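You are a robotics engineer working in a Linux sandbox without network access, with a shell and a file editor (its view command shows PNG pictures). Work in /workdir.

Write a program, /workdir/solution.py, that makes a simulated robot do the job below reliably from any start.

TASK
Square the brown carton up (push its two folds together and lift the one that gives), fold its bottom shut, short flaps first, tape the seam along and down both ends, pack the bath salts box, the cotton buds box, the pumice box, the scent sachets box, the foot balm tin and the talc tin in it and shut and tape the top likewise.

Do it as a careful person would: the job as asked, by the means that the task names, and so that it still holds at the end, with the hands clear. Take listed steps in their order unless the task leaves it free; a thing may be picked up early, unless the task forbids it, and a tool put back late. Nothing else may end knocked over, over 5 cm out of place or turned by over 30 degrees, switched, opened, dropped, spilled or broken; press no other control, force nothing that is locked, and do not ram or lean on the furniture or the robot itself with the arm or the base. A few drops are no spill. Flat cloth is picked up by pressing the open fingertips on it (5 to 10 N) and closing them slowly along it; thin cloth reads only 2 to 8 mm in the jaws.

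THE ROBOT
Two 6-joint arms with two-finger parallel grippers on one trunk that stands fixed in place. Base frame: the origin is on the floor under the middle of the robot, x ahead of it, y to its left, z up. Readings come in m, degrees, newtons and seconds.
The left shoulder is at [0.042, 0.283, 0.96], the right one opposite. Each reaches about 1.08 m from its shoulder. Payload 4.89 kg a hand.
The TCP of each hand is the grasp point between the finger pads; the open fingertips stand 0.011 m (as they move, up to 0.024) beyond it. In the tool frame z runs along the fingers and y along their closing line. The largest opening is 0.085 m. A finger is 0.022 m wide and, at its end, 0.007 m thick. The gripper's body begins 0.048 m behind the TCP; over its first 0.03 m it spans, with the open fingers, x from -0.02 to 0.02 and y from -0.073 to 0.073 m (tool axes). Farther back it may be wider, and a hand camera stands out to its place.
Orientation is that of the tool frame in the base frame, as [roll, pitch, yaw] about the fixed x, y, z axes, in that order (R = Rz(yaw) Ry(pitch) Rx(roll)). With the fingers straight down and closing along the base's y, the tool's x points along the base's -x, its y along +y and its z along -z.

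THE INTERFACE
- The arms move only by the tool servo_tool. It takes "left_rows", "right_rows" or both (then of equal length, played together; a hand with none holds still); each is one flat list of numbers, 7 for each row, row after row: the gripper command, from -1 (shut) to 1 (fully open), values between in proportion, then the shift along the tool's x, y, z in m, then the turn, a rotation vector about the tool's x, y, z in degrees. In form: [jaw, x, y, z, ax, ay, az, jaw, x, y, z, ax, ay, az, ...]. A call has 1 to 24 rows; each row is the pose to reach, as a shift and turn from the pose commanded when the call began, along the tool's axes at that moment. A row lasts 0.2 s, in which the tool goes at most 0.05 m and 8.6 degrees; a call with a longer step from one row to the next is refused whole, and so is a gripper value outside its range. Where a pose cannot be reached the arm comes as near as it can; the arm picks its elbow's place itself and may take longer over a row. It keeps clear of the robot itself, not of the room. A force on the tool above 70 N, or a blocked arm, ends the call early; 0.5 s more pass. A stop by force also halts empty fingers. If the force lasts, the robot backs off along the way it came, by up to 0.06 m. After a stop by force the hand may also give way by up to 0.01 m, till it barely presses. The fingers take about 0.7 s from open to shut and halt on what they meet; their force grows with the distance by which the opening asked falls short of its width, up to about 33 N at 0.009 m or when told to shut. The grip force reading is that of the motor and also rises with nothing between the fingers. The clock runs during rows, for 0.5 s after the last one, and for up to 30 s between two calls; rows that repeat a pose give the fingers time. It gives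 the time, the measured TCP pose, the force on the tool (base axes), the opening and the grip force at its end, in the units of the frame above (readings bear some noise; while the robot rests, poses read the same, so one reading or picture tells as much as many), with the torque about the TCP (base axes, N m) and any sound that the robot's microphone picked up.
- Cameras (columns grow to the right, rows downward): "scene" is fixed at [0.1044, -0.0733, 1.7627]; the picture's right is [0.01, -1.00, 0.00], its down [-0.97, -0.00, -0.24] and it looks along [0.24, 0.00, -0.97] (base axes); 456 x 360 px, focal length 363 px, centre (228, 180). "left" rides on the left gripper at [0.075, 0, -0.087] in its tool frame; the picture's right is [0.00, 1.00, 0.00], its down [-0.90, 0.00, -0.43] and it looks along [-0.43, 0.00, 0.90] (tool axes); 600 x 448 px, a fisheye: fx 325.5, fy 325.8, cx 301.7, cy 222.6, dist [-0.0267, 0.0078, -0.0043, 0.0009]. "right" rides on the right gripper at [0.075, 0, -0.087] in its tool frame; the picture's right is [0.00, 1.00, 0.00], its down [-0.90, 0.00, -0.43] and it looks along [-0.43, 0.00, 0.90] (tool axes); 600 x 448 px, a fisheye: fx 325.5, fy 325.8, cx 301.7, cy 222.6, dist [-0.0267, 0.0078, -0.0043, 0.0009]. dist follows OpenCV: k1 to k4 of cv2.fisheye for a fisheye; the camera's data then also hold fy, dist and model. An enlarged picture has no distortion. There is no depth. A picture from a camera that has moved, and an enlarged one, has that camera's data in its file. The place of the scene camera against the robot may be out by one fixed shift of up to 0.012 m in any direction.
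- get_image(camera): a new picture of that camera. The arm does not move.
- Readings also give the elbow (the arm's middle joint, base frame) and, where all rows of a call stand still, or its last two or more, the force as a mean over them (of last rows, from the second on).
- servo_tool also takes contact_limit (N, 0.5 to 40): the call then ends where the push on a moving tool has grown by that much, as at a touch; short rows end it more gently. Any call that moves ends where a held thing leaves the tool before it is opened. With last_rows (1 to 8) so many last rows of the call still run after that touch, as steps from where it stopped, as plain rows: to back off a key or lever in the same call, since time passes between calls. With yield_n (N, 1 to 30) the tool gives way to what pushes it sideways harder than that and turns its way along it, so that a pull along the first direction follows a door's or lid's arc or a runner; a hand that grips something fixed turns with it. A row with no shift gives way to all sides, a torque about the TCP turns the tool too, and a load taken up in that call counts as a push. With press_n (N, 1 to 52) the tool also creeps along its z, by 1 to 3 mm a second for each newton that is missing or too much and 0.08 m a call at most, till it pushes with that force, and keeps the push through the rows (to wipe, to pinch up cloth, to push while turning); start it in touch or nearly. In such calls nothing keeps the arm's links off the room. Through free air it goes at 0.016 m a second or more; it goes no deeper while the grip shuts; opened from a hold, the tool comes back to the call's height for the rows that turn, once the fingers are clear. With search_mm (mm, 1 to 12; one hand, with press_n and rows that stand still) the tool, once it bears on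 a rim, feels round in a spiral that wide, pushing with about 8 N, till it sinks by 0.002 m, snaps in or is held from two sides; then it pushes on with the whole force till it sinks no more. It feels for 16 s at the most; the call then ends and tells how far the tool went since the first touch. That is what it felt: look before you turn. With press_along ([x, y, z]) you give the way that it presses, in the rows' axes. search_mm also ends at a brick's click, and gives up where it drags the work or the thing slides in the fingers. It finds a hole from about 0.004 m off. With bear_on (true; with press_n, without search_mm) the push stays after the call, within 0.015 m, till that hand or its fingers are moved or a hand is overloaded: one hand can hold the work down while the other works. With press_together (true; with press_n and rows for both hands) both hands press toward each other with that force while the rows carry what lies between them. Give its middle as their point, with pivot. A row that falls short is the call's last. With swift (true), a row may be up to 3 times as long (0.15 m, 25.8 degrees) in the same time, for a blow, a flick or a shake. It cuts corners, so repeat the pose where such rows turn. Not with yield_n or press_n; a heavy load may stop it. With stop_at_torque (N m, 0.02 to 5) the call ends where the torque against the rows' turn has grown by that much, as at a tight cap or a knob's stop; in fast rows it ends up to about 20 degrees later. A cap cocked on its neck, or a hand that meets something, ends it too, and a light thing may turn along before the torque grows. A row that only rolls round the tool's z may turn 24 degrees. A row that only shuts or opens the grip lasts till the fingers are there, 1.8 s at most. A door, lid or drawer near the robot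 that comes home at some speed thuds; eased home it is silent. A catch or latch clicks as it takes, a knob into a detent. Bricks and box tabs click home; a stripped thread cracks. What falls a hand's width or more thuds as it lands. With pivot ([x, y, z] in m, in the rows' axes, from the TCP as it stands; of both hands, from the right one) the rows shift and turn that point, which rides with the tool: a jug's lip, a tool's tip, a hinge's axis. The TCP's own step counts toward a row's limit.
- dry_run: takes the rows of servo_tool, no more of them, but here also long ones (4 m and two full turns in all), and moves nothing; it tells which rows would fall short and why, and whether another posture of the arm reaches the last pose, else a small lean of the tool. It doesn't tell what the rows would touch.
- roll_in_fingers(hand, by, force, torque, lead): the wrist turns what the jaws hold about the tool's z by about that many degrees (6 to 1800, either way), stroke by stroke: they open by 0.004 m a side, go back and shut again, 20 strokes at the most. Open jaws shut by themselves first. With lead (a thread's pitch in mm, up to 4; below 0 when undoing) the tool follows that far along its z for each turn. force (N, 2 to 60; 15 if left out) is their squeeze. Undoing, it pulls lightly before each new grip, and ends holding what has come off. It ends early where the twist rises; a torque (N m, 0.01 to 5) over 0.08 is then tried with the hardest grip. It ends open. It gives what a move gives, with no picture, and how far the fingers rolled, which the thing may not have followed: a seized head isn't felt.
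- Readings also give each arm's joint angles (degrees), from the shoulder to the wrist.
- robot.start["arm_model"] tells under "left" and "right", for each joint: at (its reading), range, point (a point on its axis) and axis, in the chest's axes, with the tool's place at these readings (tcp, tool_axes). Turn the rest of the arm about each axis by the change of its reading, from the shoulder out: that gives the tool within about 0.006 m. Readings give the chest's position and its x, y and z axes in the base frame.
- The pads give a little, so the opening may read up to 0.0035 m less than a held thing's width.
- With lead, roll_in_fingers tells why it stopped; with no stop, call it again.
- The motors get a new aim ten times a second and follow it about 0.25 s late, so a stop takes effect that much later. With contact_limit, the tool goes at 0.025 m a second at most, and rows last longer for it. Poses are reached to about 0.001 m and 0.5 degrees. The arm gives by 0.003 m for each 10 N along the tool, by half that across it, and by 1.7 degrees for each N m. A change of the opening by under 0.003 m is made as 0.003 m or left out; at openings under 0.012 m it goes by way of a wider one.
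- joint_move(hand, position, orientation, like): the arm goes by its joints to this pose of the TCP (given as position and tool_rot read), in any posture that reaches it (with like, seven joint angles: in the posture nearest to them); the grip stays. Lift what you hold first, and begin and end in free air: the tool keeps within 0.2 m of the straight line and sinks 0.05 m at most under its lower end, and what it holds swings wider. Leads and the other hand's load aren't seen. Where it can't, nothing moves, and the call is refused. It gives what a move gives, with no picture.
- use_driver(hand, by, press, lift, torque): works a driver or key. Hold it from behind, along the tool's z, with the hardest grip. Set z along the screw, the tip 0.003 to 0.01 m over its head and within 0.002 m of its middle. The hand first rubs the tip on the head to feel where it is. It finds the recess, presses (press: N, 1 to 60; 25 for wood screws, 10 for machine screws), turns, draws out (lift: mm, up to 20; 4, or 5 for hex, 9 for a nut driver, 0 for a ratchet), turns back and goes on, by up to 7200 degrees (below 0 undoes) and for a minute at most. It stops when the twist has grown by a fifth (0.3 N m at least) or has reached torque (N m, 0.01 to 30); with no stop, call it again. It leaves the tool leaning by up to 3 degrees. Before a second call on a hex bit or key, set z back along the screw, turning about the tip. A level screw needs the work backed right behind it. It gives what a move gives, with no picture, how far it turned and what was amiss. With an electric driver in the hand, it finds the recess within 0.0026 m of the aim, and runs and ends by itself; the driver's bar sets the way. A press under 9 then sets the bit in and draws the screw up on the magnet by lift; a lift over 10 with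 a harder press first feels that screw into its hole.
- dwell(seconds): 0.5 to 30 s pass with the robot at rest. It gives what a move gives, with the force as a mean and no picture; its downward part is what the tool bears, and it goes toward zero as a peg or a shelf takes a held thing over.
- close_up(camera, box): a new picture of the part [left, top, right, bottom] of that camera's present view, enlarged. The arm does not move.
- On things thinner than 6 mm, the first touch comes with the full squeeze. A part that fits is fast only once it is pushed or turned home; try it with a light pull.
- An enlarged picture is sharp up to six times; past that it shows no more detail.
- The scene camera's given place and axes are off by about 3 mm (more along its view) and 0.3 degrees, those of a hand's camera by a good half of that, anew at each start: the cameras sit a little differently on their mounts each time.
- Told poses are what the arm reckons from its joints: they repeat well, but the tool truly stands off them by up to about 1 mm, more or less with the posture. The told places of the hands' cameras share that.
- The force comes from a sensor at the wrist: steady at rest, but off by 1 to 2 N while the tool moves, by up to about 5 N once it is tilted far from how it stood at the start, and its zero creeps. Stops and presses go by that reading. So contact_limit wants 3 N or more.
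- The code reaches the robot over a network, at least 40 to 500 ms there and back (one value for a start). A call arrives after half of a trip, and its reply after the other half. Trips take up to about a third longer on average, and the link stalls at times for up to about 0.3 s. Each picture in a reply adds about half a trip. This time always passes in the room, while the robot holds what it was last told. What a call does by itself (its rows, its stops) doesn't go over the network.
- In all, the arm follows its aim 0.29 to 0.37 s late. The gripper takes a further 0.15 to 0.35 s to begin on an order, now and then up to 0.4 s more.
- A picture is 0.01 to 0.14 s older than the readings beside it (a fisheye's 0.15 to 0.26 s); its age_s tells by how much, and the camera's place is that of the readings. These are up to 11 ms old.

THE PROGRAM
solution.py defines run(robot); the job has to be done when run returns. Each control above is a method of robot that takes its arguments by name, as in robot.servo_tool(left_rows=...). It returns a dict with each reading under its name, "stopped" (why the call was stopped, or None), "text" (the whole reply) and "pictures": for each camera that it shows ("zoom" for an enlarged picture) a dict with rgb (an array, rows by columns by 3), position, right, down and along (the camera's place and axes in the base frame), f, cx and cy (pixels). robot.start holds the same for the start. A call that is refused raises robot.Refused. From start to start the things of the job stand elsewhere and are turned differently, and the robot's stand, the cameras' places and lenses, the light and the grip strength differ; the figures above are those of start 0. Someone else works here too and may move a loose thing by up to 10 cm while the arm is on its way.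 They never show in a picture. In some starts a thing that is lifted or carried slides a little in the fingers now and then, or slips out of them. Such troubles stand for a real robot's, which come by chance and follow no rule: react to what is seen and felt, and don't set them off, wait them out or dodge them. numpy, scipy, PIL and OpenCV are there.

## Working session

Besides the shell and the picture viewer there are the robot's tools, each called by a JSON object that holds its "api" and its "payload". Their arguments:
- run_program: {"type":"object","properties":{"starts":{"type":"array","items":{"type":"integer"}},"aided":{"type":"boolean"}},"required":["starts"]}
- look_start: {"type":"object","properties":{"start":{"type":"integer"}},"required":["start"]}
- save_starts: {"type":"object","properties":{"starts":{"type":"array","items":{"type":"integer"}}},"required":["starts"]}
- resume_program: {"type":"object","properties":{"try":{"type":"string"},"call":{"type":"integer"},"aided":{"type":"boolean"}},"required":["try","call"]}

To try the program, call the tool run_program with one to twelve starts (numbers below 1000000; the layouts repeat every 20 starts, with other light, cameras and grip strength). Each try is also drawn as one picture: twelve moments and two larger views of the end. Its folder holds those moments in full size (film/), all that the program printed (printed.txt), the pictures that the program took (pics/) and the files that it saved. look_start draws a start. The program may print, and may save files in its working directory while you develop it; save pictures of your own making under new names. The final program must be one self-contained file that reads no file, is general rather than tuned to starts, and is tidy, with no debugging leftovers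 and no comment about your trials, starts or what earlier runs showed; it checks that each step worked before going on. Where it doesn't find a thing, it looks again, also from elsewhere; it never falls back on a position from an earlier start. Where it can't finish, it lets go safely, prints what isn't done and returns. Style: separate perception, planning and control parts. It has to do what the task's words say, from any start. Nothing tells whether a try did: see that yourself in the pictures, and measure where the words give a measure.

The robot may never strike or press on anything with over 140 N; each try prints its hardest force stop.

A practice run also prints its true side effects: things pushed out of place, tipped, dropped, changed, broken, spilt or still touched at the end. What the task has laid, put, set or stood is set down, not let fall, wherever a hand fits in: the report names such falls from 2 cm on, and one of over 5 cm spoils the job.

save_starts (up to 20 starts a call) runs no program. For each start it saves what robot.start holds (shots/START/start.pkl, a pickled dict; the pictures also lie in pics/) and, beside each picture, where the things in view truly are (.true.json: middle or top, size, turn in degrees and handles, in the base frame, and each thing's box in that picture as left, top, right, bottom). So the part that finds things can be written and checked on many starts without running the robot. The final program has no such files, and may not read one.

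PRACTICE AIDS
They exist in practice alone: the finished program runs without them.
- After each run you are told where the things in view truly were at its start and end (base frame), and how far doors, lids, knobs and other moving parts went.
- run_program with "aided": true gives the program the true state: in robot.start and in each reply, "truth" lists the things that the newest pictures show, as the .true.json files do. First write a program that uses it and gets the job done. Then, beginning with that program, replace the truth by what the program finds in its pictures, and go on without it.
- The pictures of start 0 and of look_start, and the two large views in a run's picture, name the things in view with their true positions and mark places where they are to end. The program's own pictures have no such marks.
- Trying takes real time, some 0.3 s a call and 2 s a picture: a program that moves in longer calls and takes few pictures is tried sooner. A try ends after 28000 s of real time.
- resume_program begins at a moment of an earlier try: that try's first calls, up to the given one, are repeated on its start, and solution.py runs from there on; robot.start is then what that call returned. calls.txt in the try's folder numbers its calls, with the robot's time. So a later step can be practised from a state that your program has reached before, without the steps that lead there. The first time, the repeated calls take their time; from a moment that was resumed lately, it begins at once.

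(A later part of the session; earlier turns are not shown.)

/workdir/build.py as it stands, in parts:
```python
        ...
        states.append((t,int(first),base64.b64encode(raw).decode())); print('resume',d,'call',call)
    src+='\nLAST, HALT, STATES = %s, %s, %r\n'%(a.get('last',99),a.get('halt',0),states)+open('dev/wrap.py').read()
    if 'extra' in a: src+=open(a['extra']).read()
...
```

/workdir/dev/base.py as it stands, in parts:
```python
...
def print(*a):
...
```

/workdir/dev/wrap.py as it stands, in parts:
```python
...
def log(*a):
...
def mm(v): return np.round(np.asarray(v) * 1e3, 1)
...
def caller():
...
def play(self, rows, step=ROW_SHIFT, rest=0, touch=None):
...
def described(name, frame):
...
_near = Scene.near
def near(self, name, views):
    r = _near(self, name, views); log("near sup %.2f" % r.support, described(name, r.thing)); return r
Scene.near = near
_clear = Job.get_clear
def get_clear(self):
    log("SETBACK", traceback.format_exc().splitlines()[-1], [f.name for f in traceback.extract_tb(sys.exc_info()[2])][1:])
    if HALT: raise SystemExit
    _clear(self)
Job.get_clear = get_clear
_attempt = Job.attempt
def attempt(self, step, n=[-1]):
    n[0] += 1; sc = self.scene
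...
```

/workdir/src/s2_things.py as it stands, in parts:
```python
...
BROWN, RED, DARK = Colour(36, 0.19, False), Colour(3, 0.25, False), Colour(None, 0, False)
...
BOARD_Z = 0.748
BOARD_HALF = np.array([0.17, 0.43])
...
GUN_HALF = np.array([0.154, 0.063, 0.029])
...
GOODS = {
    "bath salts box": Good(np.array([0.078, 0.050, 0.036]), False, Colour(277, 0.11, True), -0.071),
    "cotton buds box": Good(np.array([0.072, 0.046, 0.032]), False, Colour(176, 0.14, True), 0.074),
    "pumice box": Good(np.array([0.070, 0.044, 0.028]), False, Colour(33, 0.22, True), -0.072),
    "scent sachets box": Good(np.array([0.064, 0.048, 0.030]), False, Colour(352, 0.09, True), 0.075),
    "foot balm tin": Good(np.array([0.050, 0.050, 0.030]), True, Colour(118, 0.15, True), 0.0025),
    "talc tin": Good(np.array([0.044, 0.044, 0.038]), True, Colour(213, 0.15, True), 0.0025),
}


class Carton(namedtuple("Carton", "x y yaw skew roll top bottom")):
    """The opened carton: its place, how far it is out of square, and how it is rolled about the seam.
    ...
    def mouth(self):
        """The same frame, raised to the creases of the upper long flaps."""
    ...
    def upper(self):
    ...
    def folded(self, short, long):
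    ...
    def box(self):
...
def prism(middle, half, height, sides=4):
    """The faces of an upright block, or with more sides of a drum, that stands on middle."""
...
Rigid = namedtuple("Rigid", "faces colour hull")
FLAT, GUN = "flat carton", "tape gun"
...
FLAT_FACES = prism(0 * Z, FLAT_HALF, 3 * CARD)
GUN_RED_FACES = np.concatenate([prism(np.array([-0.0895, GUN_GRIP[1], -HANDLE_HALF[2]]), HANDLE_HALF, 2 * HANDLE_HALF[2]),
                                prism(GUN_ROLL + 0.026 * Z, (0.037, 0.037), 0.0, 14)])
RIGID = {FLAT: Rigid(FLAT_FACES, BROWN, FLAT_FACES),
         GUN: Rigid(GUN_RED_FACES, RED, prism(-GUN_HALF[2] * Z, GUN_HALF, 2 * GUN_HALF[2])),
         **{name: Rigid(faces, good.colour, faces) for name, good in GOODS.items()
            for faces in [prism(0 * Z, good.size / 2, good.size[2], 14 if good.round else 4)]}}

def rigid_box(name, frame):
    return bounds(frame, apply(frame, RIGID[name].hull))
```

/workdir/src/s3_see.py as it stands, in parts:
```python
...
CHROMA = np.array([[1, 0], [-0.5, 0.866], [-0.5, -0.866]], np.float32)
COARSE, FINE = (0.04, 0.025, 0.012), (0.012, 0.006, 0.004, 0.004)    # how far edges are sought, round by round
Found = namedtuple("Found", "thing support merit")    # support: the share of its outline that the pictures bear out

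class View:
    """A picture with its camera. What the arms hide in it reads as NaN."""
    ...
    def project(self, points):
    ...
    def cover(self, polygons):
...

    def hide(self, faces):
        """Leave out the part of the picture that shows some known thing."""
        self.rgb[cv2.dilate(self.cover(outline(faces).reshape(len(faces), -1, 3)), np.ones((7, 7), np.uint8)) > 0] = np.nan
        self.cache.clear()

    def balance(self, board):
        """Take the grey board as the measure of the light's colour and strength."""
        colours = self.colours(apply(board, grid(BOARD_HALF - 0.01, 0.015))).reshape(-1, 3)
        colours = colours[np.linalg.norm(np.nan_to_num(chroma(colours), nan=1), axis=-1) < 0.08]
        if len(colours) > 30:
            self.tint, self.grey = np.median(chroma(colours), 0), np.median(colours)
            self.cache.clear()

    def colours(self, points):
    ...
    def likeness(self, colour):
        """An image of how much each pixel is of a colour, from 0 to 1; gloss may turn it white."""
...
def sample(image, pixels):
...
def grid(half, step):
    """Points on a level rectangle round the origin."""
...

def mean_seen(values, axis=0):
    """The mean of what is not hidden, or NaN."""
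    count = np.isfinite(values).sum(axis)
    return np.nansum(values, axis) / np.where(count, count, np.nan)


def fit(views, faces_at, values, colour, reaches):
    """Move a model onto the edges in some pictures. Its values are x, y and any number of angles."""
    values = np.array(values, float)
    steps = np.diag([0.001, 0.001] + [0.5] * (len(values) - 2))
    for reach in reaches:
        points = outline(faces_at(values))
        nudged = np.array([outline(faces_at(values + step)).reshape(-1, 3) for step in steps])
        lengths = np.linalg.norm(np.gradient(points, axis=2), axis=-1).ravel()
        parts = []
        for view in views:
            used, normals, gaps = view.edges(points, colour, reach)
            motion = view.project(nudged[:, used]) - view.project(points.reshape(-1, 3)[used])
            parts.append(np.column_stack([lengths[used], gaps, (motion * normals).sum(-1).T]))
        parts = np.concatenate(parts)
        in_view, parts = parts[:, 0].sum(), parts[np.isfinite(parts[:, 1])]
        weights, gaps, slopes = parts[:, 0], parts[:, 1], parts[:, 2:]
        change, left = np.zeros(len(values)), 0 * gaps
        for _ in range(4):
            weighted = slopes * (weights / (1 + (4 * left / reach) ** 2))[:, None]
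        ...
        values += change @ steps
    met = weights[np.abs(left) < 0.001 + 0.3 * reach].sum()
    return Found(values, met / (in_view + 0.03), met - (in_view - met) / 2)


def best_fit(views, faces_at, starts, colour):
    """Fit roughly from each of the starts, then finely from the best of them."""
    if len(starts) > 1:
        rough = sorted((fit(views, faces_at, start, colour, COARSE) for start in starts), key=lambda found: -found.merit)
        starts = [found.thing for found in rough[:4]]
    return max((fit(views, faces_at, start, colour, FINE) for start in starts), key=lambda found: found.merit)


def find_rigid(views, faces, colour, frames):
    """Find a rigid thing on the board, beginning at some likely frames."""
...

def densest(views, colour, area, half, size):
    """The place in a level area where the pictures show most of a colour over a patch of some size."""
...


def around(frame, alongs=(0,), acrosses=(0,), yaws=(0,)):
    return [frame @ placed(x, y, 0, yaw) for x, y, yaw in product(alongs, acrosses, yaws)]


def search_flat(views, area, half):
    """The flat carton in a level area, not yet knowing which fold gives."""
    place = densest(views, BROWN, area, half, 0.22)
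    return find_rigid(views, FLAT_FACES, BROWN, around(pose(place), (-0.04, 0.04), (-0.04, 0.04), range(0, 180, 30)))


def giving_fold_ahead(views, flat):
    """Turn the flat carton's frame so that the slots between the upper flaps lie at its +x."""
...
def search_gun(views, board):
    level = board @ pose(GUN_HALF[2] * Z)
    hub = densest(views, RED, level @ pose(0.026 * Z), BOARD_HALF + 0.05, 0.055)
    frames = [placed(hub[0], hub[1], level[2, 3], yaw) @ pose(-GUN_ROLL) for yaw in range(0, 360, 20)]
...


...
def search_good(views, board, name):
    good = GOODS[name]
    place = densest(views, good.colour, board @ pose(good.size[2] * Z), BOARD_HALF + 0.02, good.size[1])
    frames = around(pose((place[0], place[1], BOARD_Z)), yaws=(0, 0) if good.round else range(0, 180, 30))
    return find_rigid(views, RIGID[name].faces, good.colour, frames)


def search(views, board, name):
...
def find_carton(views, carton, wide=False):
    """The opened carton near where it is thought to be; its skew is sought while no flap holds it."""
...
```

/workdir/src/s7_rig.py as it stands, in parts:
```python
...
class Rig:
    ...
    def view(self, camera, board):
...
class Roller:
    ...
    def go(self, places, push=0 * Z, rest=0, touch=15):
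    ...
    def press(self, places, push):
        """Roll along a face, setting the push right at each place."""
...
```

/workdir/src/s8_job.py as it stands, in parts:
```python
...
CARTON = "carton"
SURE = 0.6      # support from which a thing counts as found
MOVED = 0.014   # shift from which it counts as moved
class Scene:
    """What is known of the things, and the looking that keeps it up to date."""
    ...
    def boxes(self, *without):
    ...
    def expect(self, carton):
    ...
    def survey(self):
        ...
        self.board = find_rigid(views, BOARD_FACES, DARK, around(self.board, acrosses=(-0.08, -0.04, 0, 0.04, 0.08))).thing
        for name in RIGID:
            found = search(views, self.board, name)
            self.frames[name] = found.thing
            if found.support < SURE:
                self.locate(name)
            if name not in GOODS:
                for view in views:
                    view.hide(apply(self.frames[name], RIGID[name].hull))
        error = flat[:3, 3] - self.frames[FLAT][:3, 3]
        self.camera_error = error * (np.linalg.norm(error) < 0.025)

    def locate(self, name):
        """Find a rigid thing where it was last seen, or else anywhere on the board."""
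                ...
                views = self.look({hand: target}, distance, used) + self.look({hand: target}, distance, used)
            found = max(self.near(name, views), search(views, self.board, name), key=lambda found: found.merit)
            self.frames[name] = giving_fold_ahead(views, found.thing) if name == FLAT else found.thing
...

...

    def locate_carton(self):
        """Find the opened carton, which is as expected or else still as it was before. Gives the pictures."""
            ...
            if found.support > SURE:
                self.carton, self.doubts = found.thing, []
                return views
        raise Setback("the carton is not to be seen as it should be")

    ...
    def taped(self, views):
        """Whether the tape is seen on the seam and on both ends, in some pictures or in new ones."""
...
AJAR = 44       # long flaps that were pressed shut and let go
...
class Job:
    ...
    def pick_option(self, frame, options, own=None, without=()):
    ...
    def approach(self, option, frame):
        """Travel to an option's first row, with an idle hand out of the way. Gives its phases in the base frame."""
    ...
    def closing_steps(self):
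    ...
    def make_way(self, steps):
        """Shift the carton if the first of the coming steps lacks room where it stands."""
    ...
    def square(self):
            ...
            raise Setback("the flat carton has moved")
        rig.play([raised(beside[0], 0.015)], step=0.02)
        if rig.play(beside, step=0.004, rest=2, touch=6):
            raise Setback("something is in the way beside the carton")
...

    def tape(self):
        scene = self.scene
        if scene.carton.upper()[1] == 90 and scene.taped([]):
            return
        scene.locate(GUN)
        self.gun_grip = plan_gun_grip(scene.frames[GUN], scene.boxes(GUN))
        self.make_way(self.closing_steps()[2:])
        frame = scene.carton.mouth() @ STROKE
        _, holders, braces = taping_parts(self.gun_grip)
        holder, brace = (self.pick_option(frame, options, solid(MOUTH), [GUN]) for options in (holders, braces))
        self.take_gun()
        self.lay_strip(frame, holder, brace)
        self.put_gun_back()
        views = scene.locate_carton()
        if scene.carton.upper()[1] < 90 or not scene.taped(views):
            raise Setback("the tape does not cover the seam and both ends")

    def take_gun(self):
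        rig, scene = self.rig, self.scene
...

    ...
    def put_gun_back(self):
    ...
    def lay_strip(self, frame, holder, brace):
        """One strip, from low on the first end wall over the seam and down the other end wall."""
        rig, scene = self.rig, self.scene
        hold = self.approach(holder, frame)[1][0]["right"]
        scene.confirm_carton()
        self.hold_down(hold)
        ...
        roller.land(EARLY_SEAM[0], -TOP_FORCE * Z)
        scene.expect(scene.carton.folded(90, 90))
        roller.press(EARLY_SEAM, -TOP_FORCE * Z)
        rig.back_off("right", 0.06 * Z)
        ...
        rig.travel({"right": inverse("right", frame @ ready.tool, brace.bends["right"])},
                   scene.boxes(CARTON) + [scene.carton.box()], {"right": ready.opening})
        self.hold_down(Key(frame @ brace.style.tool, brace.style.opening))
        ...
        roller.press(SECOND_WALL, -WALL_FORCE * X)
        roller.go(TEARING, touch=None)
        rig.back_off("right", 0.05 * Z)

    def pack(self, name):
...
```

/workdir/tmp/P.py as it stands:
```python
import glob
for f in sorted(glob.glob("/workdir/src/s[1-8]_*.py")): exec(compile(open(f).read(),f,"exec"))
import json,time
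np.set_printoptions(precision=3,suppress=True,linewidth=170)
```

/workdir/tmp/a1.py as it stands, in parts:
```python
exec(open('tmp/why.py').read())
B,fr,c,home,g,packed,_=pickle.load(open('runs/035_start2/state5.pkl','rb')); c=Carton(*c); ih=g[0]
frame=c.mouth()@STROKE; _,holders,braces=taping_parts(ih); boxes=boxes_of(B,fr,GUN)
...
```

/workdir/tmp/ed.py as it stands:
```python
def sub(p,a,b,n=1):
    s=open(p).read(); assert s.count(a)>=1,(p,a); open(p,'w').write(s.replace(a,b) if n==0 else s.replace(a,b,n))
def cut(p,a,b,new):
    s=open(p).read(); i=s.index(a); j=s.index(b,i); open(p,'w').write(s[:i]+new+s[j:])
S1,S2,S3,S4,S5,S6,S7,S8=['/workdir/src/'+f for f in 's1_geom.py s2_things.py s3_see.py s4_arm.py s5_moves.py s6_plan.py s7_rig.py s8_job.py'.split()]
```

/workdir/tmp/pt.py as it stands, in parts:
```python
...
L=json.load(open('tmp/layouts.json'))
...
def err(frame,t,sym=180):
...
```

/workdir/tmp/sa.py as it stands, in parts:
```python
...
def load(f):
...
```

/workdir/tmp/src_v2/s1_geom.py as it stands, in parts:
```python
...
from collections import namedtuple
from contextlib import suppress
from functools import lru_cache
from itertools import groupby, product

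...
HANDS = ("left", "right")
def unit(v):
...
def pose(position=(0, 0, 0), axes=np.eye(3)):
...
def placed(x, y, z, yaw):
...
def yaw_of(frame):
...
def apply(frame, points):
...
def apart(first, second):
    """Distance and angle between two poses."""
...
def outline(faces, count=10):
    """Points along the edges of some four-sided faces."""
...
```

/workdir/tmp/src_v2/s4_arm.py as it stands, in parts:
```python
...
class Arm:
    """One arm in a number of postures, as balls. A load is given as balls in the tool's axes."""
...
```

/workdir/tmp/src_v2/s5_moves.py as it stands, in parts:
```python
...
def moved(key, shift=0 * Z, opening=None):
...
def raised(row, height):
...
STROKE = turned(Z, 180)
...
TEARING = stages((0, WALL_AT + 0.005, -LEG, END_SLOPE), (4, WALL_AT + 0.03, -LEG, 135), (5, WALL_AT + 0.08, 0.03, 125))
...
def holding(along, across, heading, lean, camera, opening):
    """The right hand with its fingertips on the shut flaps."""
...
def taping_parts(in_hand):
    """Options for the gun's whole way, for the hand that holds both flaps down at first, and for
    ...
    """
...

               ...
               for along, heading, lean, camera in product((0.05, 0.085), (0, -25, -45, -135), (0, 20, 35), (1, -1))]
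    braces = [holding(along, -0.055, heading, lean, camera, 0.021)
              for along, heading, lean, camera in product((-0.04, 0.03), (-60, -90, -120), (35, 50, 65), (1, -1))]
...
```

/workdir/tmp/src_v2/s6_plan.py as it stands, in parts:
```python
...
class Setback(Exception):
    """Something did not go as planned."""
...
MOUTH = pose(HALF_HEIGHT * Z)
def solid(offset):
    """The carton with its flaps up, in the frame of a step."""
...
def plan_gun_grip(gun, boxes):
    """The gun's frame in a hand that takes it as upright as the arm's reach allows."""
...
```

View /workdir/tmp/m.png

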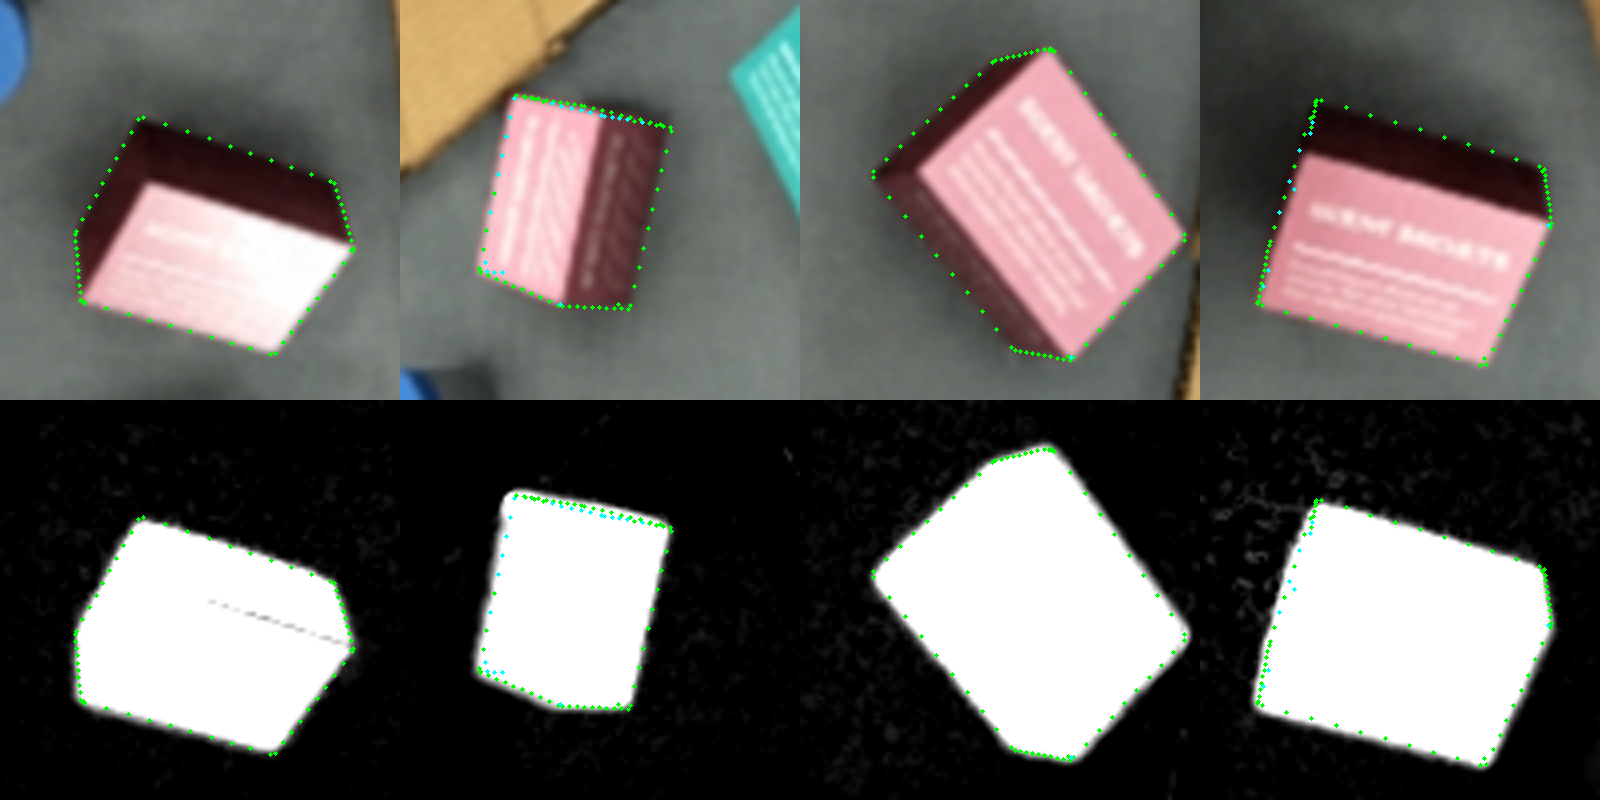

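```bash
cd /workdir && cat > tmp/e.py <<'E'
exec(open('tmp/ed.py').read())
sub(S3,'''COARSE, FINE = (0.04, 0.025, 0.012), (0.012, 0.006, 0.004, 0.004)    # how far edges are sought, round by round
''','''COARSE, FINE = np.array([0.04, 0.025, 0.012]), np.array([0.012, 0.006, 0.004, 0.004])    # how far edges are sought, round by round
''')
sub(S3,'''    if len(starts) > 1:
        rough = sorted((fit(views, faces_at, start, colour, COARSE) for start in starts), key=lambda found: -found.merit)
''','''    if len(starts) > 1:
        reaches = np.minimum(COARSE, np.linalg.norm(np.ptp(faces_at(starts[0]), axis=(0, 1))) / 6)
        rough = sorted((fit(views, faces_at, start, colour, reaches) for start in starts), key=lambda found: -found.merit)
''')
sub(S3,'met = weights[np.abs(left) < 0.001 + 0.3 * reach].sum()','met = weights[np.abs(left) < 0.0018 + 0.3 * reach].sum()')
sub(S3,'yaws=(0, 0) if good.round else range(0, 180, 30))','yaws=(0, 0) if good.round else range(0, 180, 20))')
E
python3 tmp/e.py; cat > tmp/bg.py <<'E'
exec(open('tmp/pt.py').read())
import sys,glob
BF=json.load(open('tmp/bf.json'))
def run(tag,views,board,T):
    for n in (FLAT,GUN):
        pass
    s=tag
    for name in GOODS:
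        if name not in T: s+=' |      -       '; continue
        f=search(views,board,name); t=T[name]; d=np.linalg.norm(f.thing[:2,3]-t['centre'][:2])*1e3; a=0 if GOODS[name].round else (yaw_of(f.thing)-t['yaw']+90)%180-90
        s+=' |%s%.2f %3.0f %4.0f'%('!' if d>5 or abs(a)>5 else ' ',f.support,d,a)
    print(s,flush=True)
for r in sorted(glob.glob('runs/0[3-9]*')):
    D=[pickle.load(open(f,'rb')) for f in sorted(glob.glob(r+'/v00[01]*.pkl'))]; D=[d for d in D if d['who'].count('survey') and 'locate' not in d['who'] and d['picture'].get('model')=='fisheye'][:4]
    if len(D)<4 or not glob.glob(r+'/state1.pkl'): continue
    B,fr=pickle.load(open(r+'/state1.pkl','rb'))[:2]
    views=[View(d['picture'],d['balls'],d['board']) for d in D]; T={t['name']:t for d in D for t in d['truth']}
    for v in views:
        for n in (FLAT,GUN): v.hide(apply(fr[n],RIGID[n].hull))
    run('%-12s'%r[5:],views,B,T)
for k in range(20):
    st=pickle.load(open(f'shots/{k}/start.pkl','rb')); B=np.array(BF[str(k)]['board'])
    if k in (6,10): B=placed(0.672,0.099,BOARD_Z,-45)
    balls=np.concatenate([Arm(h,np.delete(st[h+'_joint angles'],2)[None],0.085).balls[0] for h in HANDS])
    views=[View(st['pictures'][c],balls,B) for c in ('scene','right')]; T=L[str(k)]
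    for v in views:
        v.hide(apply(np.array(BF[str(k)]['flat']),FLAT_FACES))
        v.hide(apply(placed(*T['red tape gun']['centre'],T['red tape gun']['yaw']) if 'red tape gun' in T else B@placed(0.002,0.327,0.029,-2),RIGID[GUN].hull))
    run('shot %-7d'%k,views,B,T)
E
time python3 tmp/bg.py
```

```text
035_start16  | 0.90   3   -0 | 0.92   2   -2 | 0.87   2    0 |!0.71  37    9 | 0.61   2    0 | 0.55   3    0
035_start2   |!0.47  18   90 | 0.95   1   -0 |!0.87   5    2 | 0.93   1   -0 | 0.64   4    0 | 0.56   4    0
041_start16  | 0.89   2   -0 | 0.94   2   -1 | 0.85   2    0 |!0.67  39   10 | 0.59   2    0 | 0.55   3    0
041_start2   | 0.92   4   -1 | 0.92   2   -1 | 0.90   5    2 | 0.94   1    0 | 0.63   4    0 | 0.59   4    0
042_start3   | 0.97   2    1 | 0.95   1   -2 | 0.84   2   -1 |!0.26  63   41 | 0.63   1    0 | 0.58   2    0
042_start5   | 0.92   2   -1 | 0.95   2   -3 | 0.73   2   -0 |!0.57  63   -5 | 0.66   3    0 | 0.63   2    0
shot 0       |!0.81  11   -3 | 0.67   1   -1 |!0.76  11   10 |!0.82  12   -5 |!0.97  11    0 |!0.97  10    0
shot 1       | 0.95   1    1 | 0.79   1   -3 | 0.88   1    0 | 0.92   2    1 | 0.94   4    0 |!0.49 255    0
shot 2       |!0.85  13   -2 |!0.61  12   -0 |!0.93  13   -0 |!0.67  13   -2 |!0.93  12    0 |!0.36 255    0
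shot 3       |!0.79   8    1 |!0.79   8    2 |!0.94   8   -4 |!0.73   6    3 |!0.97   8    0 |!0.95   9    0
shot 4       | 0.66   3    0 | 0.67   3    0 | 0.73   2   -1 |!0.47   1   13 | 0.64   1    0 | 0.65   1    0
shot 5       | 0.73   1    0 |!0.61  17    3 |!0.51  12   -2 | 0.66   3    3 |!0.56  15    0 |!0.67  16    0
shot 6       |!0.69   8   -5 |!0.62   6    1 |!0.91  13    1 |!0.70   8   -7 |!0.96  12    0 |!0.70  11    0
shot 7       |!0.59   3   -6 | 0.54   3    1 |!0.64   7   -3 |!0.63   8    2 |!0.97  10    0 |!0.74   7    0
shot 8       | 0.77   3   -2 | 0.77   2    0 | 0.78   2    3 | 0.93   3   -0 |!0.95   6    0 |!0.46 251    0
shot 9       |!0.68   9    7 |!0.55   7    4 | 0.52   4    2 |!0.48 132   34 |!0.86  10    0 |!0.84  10    0
shot 10      | 0.68   2    1 |!0.61   7    1 | 0.72   1    2 | 0.66   3    4 | 0.75   4    0 | 0.63   3    0
shot 11      | 0.77   1   -2 | 0.67   2   -1 |!0.55  11    1 |!0.59  10   -2 |!0.63  11    0 |!0.59  12    0
shot 12      | 0.86   1   -3 | 0.80   2   -0 | 0.89   2   -1 | 0.85   4   -1 |!0.97   6    0 |!0.97   6    0
shot 13      | 0.68   3   -0 |!0.58  20    0 |!0.92  21   -2 |!0.57  35   77 |!0.00 637    0 |!0.05 306    0
shot 14      |!0.77  10    1 |!0.58  10    3 |!0.84  10    2 |!0.62  10    2 |!0.95  10    0 |!0.80  11    0
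shot 15      |!0.71   7    1 | 0.98   2   -1 | 0.86   5   -0 | 0.96   3   -1 | 0.87   4    0 | 0.81   4    0
shot 16      | 0.97   2   -1 | 0.94   1   -1 | 0.94   2   -3 | 0.87   2    2 | 0.90   1    0 | 0.91   2    0
shot 17      | 0.69   2   -1 | 0.60   4   -1 |!0.80  18   -4 |!0.49  15    7 |!0.96  20    0 |!0.91  19    0
shot 18      | 0.90   2   -1 | 0.87   4   -1 | 0.93   4   -3 |!0.89   5   -1 |!0.91   6    0 | 0.95   4    0
shot 19      | 0.64   5    2 |!0.47  46   25 | 0.64   4   -1 |!0.63  51   -7 |!0.64  16    0 |!0.49  16    0
real	0m21.106s
user	0m21.173s
sys	0m0.092s
```

```bash
cd /workdir && cat > tmp/dm.py <<'E'
exec(open('tmp/pt.py').read())
import sys,glob
rows=[]
for r,name in (('runs/041_start16','scent sachets box'),('runs/042_start3','scent sachets box'),('runs/042_start5','scent sachets box'),('runs/035_start2','bath salts box')):
    D=[pickle.load(open(f,'rb')) for f in sorted(glob.glob(r+'/v00[01]*.pkl'))]; D=[d for d in D if d['who'].count('survey') and 'locate' not in d['who'] and d['picture'].get('model')=='fisheye'][:4]
    B,fr=pickle.load(open(r+'/state1.pkl','rb'))[:2]
    views=[View(d['picture'],d['balls'],d['board']) for d in D]; T={t['name']:t for d in D for t in d['truth']}
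    for v in views:
        for n in (FLAT,GUN): v.hide(apply(fr[n],RIGID[n].hull))
    g=GOODS[name]; P=apply(B@pose(g.size[2]*Z),grid(BOARD_HALF+0.02,0.004))[:,:110]
    S=[sample(v.likeness(g.colour._replace(glossy=False)),v.project(P)) for v in views]
    ims=[np.nan_to_num(views[1].colours(P)[...,::-1],nan=60)]+[np.repeat(np.nan_to_num(s,nan=0.2)[...,None]*255,3,-1) for s in S+[mean_seen(S)]]
    rows.append(np.hstack([cv2.copyMakeBorder(np.uint8(i),1,1,1,1,cv2.BORDER_CONSTANT,value=(0,0,255)) for i in ims]))
cv2.imwrite('tmp/m.png',cv2.resize(np.vstack(rows),None,fx=2.2,fy=2.2))
E
python3 tmp/dm.py
```

```text
(no output)
```

View /workdir/tmp/m.png

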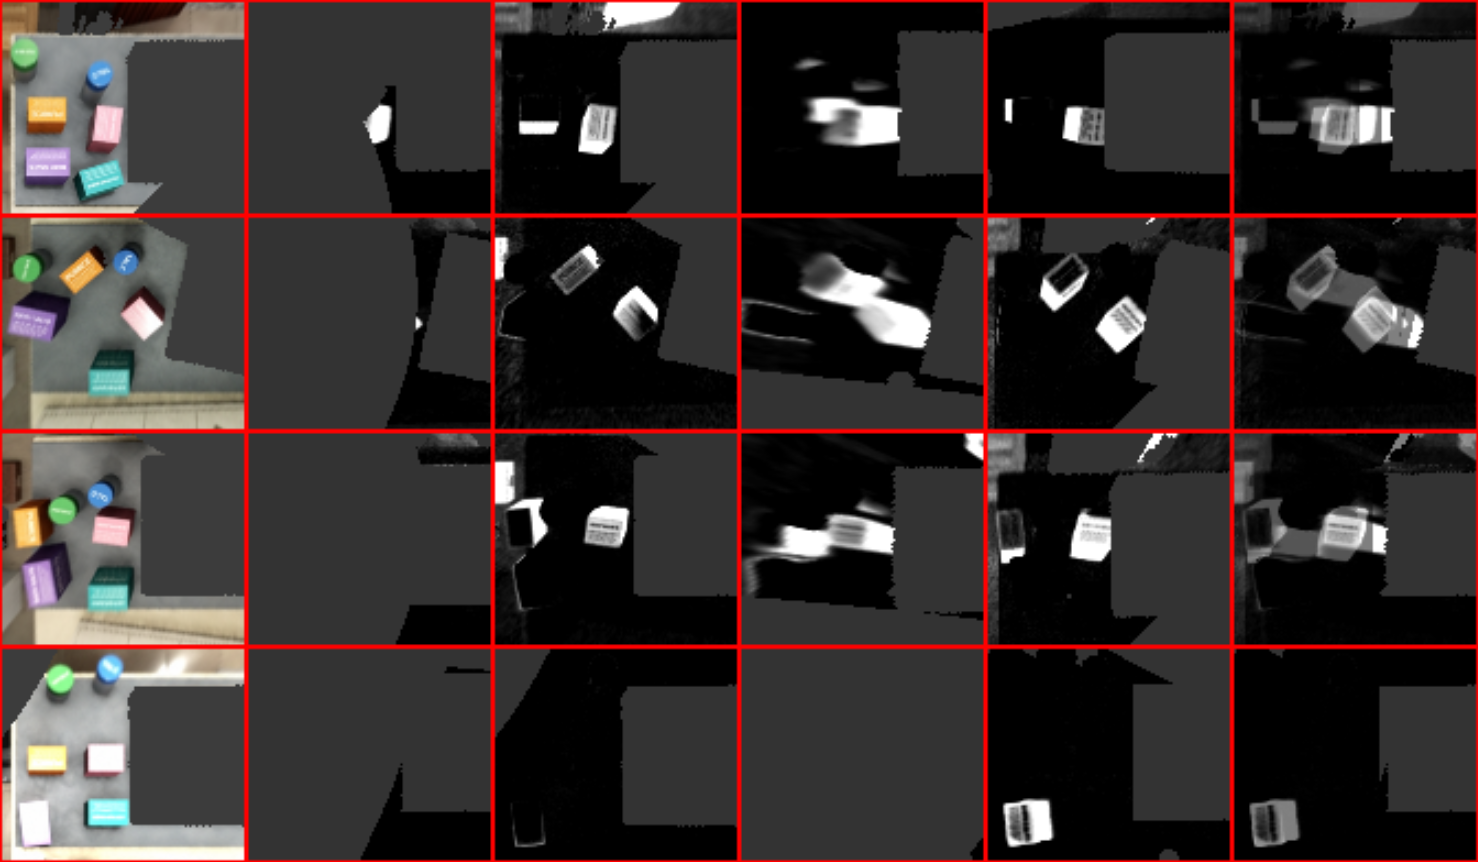

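```bash
cd /workdir && python3 tmp/sa.py "talc tin" runs/042_start3/v00{06,10,20,22}.pkl; cp tmp/m.png tmp/m1.png; python3 tmp/sa.py "foot balm tin" runs/042_start3/v00{06,10,20,22}.pkl; python3 -c "
import cv2,numpy as np
a=cv2.imread('tmp/m1.png');b=cv2.imread('tmp/m.png');w=min(a.shape[1],b.shape[1]);cv2.imwrite('tmp/m.png',cv2.resize(np.vstack([a[:400,:w],b[:400,:w]]),None,fx=.8,fy=.8))"
```

```text
{'name': 'talc tin', 'centre': [0.34, -0.031, 0.767], 'size': [0.044, 0.044, 0.038], 'yaw': -25.0, 'tilt': 0, 'foot_top_z': [0.748, 0.786]}
0.6608921898121205 1.1667682210584607 -0,0,2.2
0.6641110919574127 1.1684475514863009 -0,0,27.4
{'name': 'foot balm tin', 'centre': [0.356, -0.213, 0.763], 'size': [0.05, 0.05, 0.03], 'yaw': 165.0, 'tilt': 0, 'foot_top_z': [0.748, 0.778]}
0.675986410119806 1.3104424470798357 1,-0,-0.9
0.6667562877891992 1.261669690692087 1,-0,16.3
```

View /workdir/tmp/m.png

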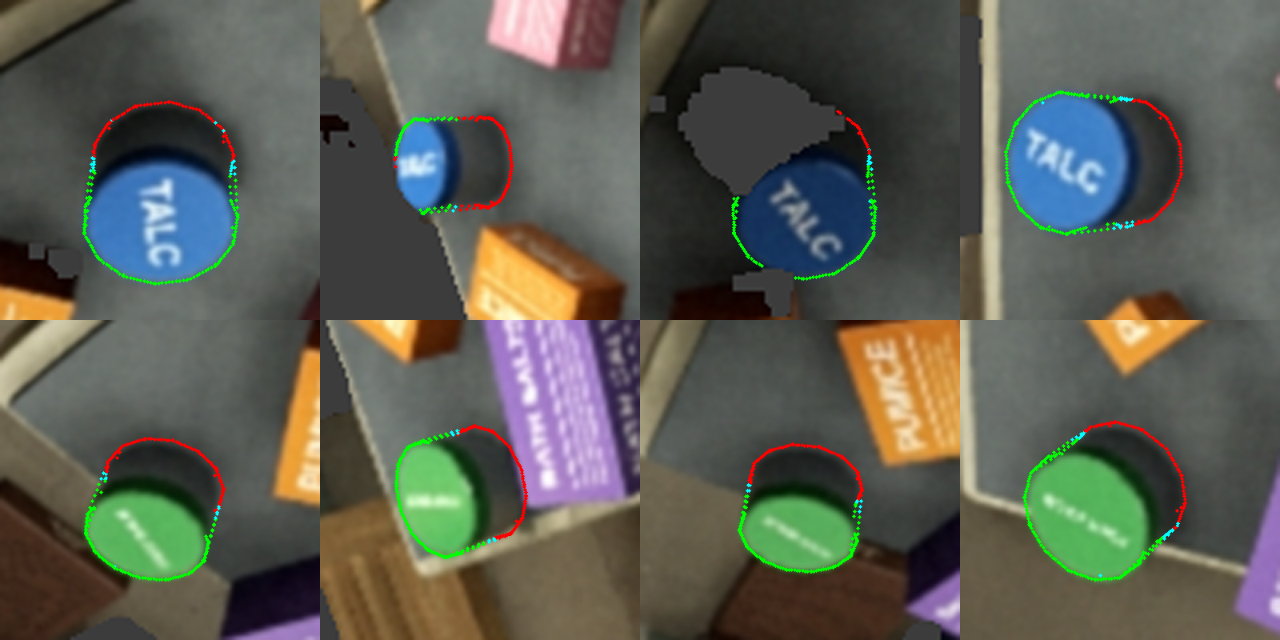

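```bash
cd /workdir && cat > tmp/e.py <<'E'
exec(open('tmp/ed.py').read())
cut(S2,'RIGID = {FLAT','\n\ndef rigid_box','''

def good_faces(good, height):
    """The faces of a good down to some height under its top."""
    return prism((good.size[2] - height) * Z, good.size / 2, height, 14 if good.round else 4)


RIGID = {FLAT: Rigid(FLAT_FACES, BROWN, FLAT_FACES),
         GUN: Rigid(GUN_RED_FACES, RED, prism(-GUN_HALF[2] * Z, GUN_HALF, 2 * GUN_HALF[2])),
         **{name: Rigid(good_faces(good, LID if good.round else good.size[2]), good.colour, good_faces(good, good.size[2]))
            for name, good in GOODS.items()}}
''')
sub(S2,'''0.0025),
}
''','''0.0025),
}
LID = 0.009     # of a tin, only this much is coloured
''')
cut(S3,'def densest','def around','''def densest(views, colour, area, half, size, count=1):
    """The places in a level area where the pictures show most of a colour over a patch of some size."""
    points = apply(area, grid(half, size / 12))
    seen = np.array([sample(view.likeness(colour._replace(glossy=False)), view.project(points)) for view in views])
    steepness = np.isfinite(seen) * np.array([unit(view.origin - points)[..., 2] ** 4 for view in views])
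    share = np.nansum(seen * steepness, 0) / (steepness.sum(0) + 0.1)
    share, places = cv2.blur(np.float32(share), (12, 12), borderType=cv2.BORDER_CONSTANT), []
    for _ in range(count):
        places.append(points[np.unravel_index(np.argmax(share), share.shape)])
        share[np.linalg.norm(points - places[-1], axis=-1) < size / 2] = 0
    return places


''')
cut(S3,'def mean_seen','def fit(','')
sub(S3,'place = densest(views, BROWN, area, half, 0.22)','place, = densest(views, BROWN, area, half, 0.22)')
sub(S3,'hub = densest(views','hub, = densest(views')
cut(S3,'    place = densest(views, good.colour','    return find_rigid(views, RIGID[name].faces, good.colour','''    places = densest(views, good.colour, board @ pose(good.size[2] * Z), BOARD_HALF + 0.01, good.size[1], 3)
    frames = [placed(x, y, BOARD_Z, yaw) for x, y, _ in places for yaw in range(0, 180, 180 if good.round else 30)]
''')
E
python3 tmp/e.py; grep -n mean_seen src/*.py; sed -i "s/    run('shot %-7d'%k,views,B,T)/    run('shot %-7d'%k,views[1:],B,T)/" tmp/bg.py; time python3 tmp/bg.py
```

```text
035_start16  | 0.91   2   -0 | 0.93   2   -2 | 0.87   2    0 | 0.83   1   -0 | 0.92   2    0 | 0.92   3    0
035_start2   | 0.94   4   -0 | 0.96   2   -1 |!0.88   5    2 | 0.96   1    0 | 0.87   3    0 | 0.89   3    0
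041_start16  | 0.91   2   -1 | 0.94   2   -1 | 0.84   2    0 | 0.84   1    1 | 0.90   2    0 | 0.93   3    0
041_start2   | 0.94   4   -1 | 0.94   2   -1 | 0.89   5    2 | 0.91   1   -0 | 0.87   3    0 | 0.89   3    0
042_start3   | 0.97   2    1 | 0.94   1   -2 | 0.84   2   -1 | 0.94   1    0 | 0.92   1    0 | 0.95   1    0
042_start5   | 0.92   2   -1 | 0.95   1   -2 | 0.73   2   -0 | 0.82   2   -0 | 0.96   2    0 | 0.98   2    0
shot 0       |!0.78  24   87 | 0.95   1   -1 |!0.32 308   83 |!0.42  46    6 |!0.15 251    0 |!0.54 219    0
shot 1       | 0.95   0    1 | 0.95   2   -1 | 0.88   3    1 | 0.96   2   -0 |!0.18 308    0 |!0.43 256    0
shot 2       |!0.68  14   73 | 0.95   5   -0 |!0.31 271   52 | 0.90   5    3 |!0.17 279    0 |!0.60 257    0
shot 3       | 0.78   0    2 | 0.95   2    1 |!0.45 301  -37 | 0.92   1   -2 |!0.22 271    0 |!0.55 219    0
shot 4       | 0.94   1    0 | 0.93   3    1 |!0.43  10  -25 | 0.72   5    2 | 0.92   2    0 | 0.92   1    0
shot 5       | 0.96   2    0 | 0.95   2    1 | 0.95   2   -1 | 0.96   2    1 | 0.84   3    0 |!0.46 186    0
shot 6       | 0.97   3    0 |!0.55 232  -36 |!0.82  16   85 | 0.96   1   -1 |!0.55 237    0 | 0.93   3    0
shot 7       | 0.96   2   -1 | 0.95   4    0 |!0.34 274  -10 | 0.95   5    0 |!0.24 284    0 |!0.87   6    0
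shot 8       | 0.94   1   -2 | 0.90   2    3 | 0.91   2    1 | 0.81   1   -1 |!0.18 271    0 |!0.46 249    0
shot 9       | 0.87   2    1 | 0.94   2    0 | 0.75   3   -2 |!0.83 131   30 |!0.00 271    0 |!0.50 283    0
shot 10      | 0.96   1   -1 | 0.93   0    1 |!0.08 143   47 | 0.94   0    0 | 0.88   1    0 | 0.92   2    0
shot 11      | 0.94   1   -0 | 0.93   2   -1 | 0.92   2    0 | 0.94   1    1 | 0.95   2    0 | 0.92   3    0
shot 12      | 0.95   2    0 | 0.96   1   -1 | 0.92   3   -1 |!0.67 108   87 |!0.00 455    0 |!0.42 279    0
shot 13      | 0.96   4   -0 | 0.89   2    2 |!0.00 110  -10 |!0.66 175   56 |!0.00 426    0 |!0.39 207    0
shot 14      | 0.96   2    1 | 0.94   2   -0 |!0.12 258  -18 | 0.96   3    1 |!0.00 586    0 |!0.41 263    0
shot 15      |!0.40 146   -6 | 0.93   1    0 | 0.95   1   -0 | 0.96   3   -0 |!0.15 316    0 | 0.90   3    0
shot 16      | 0.96   2   -1 | 0.96   2    0 | 0.95   3   -2 | 0.95   3    1 | 0.95   1    0 | 0.94   3    0
shot 17      | 0.97   2   -1 | 0.96   1   -0 |!0.00  72  -86 | 0.93   2   -0 |!0.20 200    0 |!0.33 245    0
shot 18      | 0.94   4   -0 |!0.96   7    1 |!0.87   5    1 |!0.94   7    0 | 0.88   5    0 |!0.50 273    0
shot 19      | 0.96   3    1 | 0.93   3    1 | 0.96   4   -1 | 0.96   2    0 |!0.00 412    0 | 0.84   4    0
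real	0m21.719s
user	0m21.820s
sys	0m0.088s
```

```bash
cd /workdir && cat > tmp/e.py <<'E'
exec(open('tmp/ed.py').read())
# View.without
cut(S3,'    def hide(self, faces):','    def balance','''    def without(self, faces):
        """A copy that leaves out the parts of the picture that show some known faces."""
        view = copy(self)
        hidden = cv2.dilate(self.cover(outline(faces).reshape(len(faces), -1, 3)), np.ones((7, 7), np.uint8))
        view.rgb, view.cache = np.where(hidden[..., None], np.float32(np.nan), self.rgb), {}
        return view

''')
sub(S1,'from contextlib import suppress\n','from contextlib import suppress\nfrom copy import copy\n')
cut(S8,'        for name in RIGID:\n            found = search','        error = flat','''        for name in RIGID:
            found = search(self.sifted(views, name), self.board, name)
            self.frames[name] = found.thing
            if found.support < SURE:
                self.locate(name)
''')
cut(S8,'            found = max(self.near(name, views), search','    def locate_carton','''            found = self.seek(name, views)
            self.frames[name] = giving_fold_ahead(views, found.thing) if name == FLAT else found.thing
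            if found.support > SURE:
                return self.review(views)
        raise Setback(f"the {name} is not to be seen")

    def sifted(self, views, name):
        """The pictures without the other things, which could hide this one or be taken for it."""
        faces = [apply(frame, RIGID[other].hull) for other, frame in self.frames.items() if other != name]
        faces += [self.carton.faces()] if self.carton else []
        return [view.without(np.concatenate(faces)) for view in views] if name != FLAT else views

    def near(self, name, views):
        return find_rigid(self.sifted(views, name), RIGID[name].faces, RIGID[name].colour, [self.frames[name]])

    def seek(self, name, views):
        return max(self.near(name, views), search(self.sifted(views, name), self.board, name), key=lambda found: found.merit)

    def review(self, views):
        """Note the new place of any thing that some pictures show to have been moved."""
        for name in [name for name in self.frames if name != FLAT]:
            near = self.near(name, views)
            found = self.seek(name, views) if near.merit < 0 else near
            if found.support > CERTAIN and found.merit > 0.15 and apart(self.frames[name], found.thing)[0] > MOVED / 2:
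                self.frames[name] = found.thing

    def confirm(self, name, camera):
        """Check that a thing still lies there; a hand that hovers over it refines its place."""
        found = self.near(name, [self.view(camera)])
        if found.support < SURE or apart(self.frames[name], found.thing)[0] > MOVED:
            return False
        if camera in HANDS:
            self.frames[name] = found.thing
        return True

''')
sub(S8,'SURE = 0.6      # support from which a thing counts as found','SURE, CERTAIN = 0.62, 0.78      # support from which a thing counts as found where it is sought, and where not')
sub(S8,'''                self.carton, self.doubts = found.thing, []
''','''                self.carton, self.doubts = found.thing, []
                self.review(views)
''')
cut(S8,'    def tape(self):','    def take_gun','''    def tape(self):
        scene = self.scene
        if scene.carton.upper()[1] < 90:
            scene.locate(GUN)
            self.gun_grip = plan_gun_grip(scene.frames[GUN], scene.boxes(GUN))
            self.make_way(self.closing_steps()[2:])
            frame = scene.carton.mouth() @ STROKE
            _, holders, braces = taping_parts(self.gun_grip)
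            holder, brace = (self.pick_option(frame, options, solid(MOUTH), [GUN]) for options in (holders, braces))
            self.take_gun()
            self.lay_strip(frame, holder, brace)
            self.put_gun_back()
        views = scene.locate_carton()
        if scene.carton.upper()[1] < 90 or not scene.taped(views):
            scene.carton = scene.carton.folded(85, AJAR)
            raise Setback("the tape does not cover the seam and both ends")

''')
sub(S8,'''        scene.expect(scene.carton.folded(90, 90))
        roller.press(EARLY''','''        roller.press(EARLY''')
sub(S8,'''        hold = self.approach(holder, frame)[1][0]["right"]
''','''        hold, shut = self.approach(holder, frame)[1][0]["right"], scene.carton.folded(90, 90)
''')
sub(S8,'scene.boxes(CARTON) + [scene.carton.box()], {"right"','scene.boxes(CARTON) + [shut.box()], {"right"')
sub(S8,'''        roller.go(TEARING, touch=None)
''','''        roller.go(TEARING, touch=None)
        scene.expect(shut)
''')
sub(S5,'holding(along, -0.055, heading, lean, camera, 0.021)','holding(along, -0.06, heading, lean, camera, 0.013)')
sub(S8,'''        rig.play([raised(beside[0], 0.015)], step=0.02)
        if rig.play(beside, step=0.004, rest=2, touch=6):''','''        if rig.play(beside, step=0.005, rest=2, touch=6):''')
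s=open('tmp/bg.py').read()
s=s.replace("for n in (FLAT,GUN): v.hide(apply(fr[n],RIGID[n].hull))","for n in (FLAT,GUN): v.rgb=v.without(apply(fr[n],RIGID[n].hull)).rgb"); open('tmp/bg.py','w').write(s)
s=open('dev/wrap.py').read()
s=s.replace('''    r = _near(self, name, views); log("near sup %.2f" % r.support, described(name, r.thing)); return r
Scene.near = near''','''    r = _near(self, name, views)
    if "review" not in caller(): log("near sup %.2f" % r.support, described(name, r.thing))
    return r
Scene.near = near
_review = Scene.review
def review(self, views):
    old = dict(self.frames); _review(self, views)
    for n, f in self.frames.items():
        if f is not old[n]: log("REVIEW moved by", mm(f[:2, 3] - old[n][:2, 3]), described(n, f))
Scene.review = review''')
open('dev/wrap.py','w').write(s)
E
python3 tmp/e.py; cat > tmp/rv.py <<'E'
# review on saved pairs of views: false updates? and with a thing displaced in the belief
exec(open('tmp/pt.py').read())
import sys,glob
n=ok=bad=miss=0; rng=np.random.default_rng(0)
for r in ('runs/041_start16','runs/041_start2','runs/042_start5','runs/042_start3'):
    D=[(f,pickle.load(open(f,'rb'))) for f in sorted(glob.glob(r+'/v*.pkl'))]
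    D=[x for x in D if 'locate_carton' in x[1]['who']]
    for (f,a),(_,b) in zip(D[::2],D[1::2]):
        sc=Scene(None); sc.board=a['board']; sc.frames=dict(a['frames']); sc.carton=Carton(*a['carton']); views=[View(d['picture'],d['balls'],d['board']) for d in (a,b)]
        fc=find_carton(views,sc.carton); sc.carton=fc.thing; old=dict(sc.frames); t0=time.time(); sc.review(views); T={t['name']:t for d in (a,b) for t in d['truth']}; T[GUN]=T.get('red tape gun')
        s='%s sup %.2f %.1fs'%(f[5:],fc.support,time.time()-t0)
        for k in old:
            if sc.frames[k] is not old[k]: s+=' UPD %s %s->%s'%(k,err(old[k],T[k]),err(sc.frames[k],T[k]))
        s+=' |'
        for k in old:
            keep=sc.frames[k]; sc.frames[k]=pose((*(unit(rng.normal(size=2))*0.06),0))@keep; sc.review(views); d=apart(sc.frames[k],keep)[0]; s+=' %.0f'%(d*1e3); sc.frames[k]=keep
        print(s,flush=True)
E
time python3 tmp/rv.py
```

```text
041_start16/v0051.pkl sup 0.93 0.5s UPD pumice box 0,-2,0.2->1,-11,0.4 | 60 4 2 3 60 2 4
041_start16/v0068.pkl sup 0.88 0.5s | 60 1 0 60 3 3 1
041_start16/v0080.pkl sup 0.86 0.4s | 60 2 3 2 1 60 4
041_start16/v0100.pkl sup 0.70 0.5s | 60 1 1 3 2 3 2
041_start16/v0156.pkl sup 0.78 0.5s | 1 3 1 1 2 3 60
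041_start16/v0185.pkl sup 0.80 0.4s | 60 3 1 1 2 3 60
041_start16/v0235.pkl sup 0.77 0.5s | 1 3 1 1 3 3 60
041_start16/v0256.pkl sup 0.84 0.4s | 5 5 60 60 4 2 60
041_start16/v0271.pkl sup 0.87 0.4s | 60 60 60 3 60 2 60
041_start16/v0399.pkl sup 0.83 0.0s | 60
041_start16/v0418.pkl sup 0.67 0.0s | 60
041_start16/v0422.pkl sup 0.81 0.0s | 3
041_start16/v0437.pkl sup 0.79 0.0s | 60
041_start16/v0464.pkl sup 0.75 0.0s | 60
041_start16/v0493.pkl sup 0.81 0.0s UPD tape gun -4,-0,-0.4->1,-5,-2.2 | 60
041_start2/v0042.pkl sup 0.75 0.4s | 60 60 3 3 3 60 60
041_start2/v0059.pkl sup 0.82 0.4s | 0 21 3 60 2 2 2
041_start2/v0071.pkl sup 0.85 0.4s | 60 3 1 4 60 2 60
041_start2/v0090.pkl sup 0.81 0.6s | 1 60 2 60 60 60 1Traceback (most recent call last):
  File "/workdir/tmp/rv.py", line 13, in <module>
    if sc.frames[k] is not old[k]: s+=' UPD %s %s->%s'%(k,err(old[k],T[k]),err(sc.frames[k],T[k]))
                                                          ~~~^^^^^^^^^^^^^
  File "<string>", line 16, in err
TypeError: 'NoneType' object is not subscriptable

real	1m9.825s
user	1m8.801s
sys	0m1.172s
```

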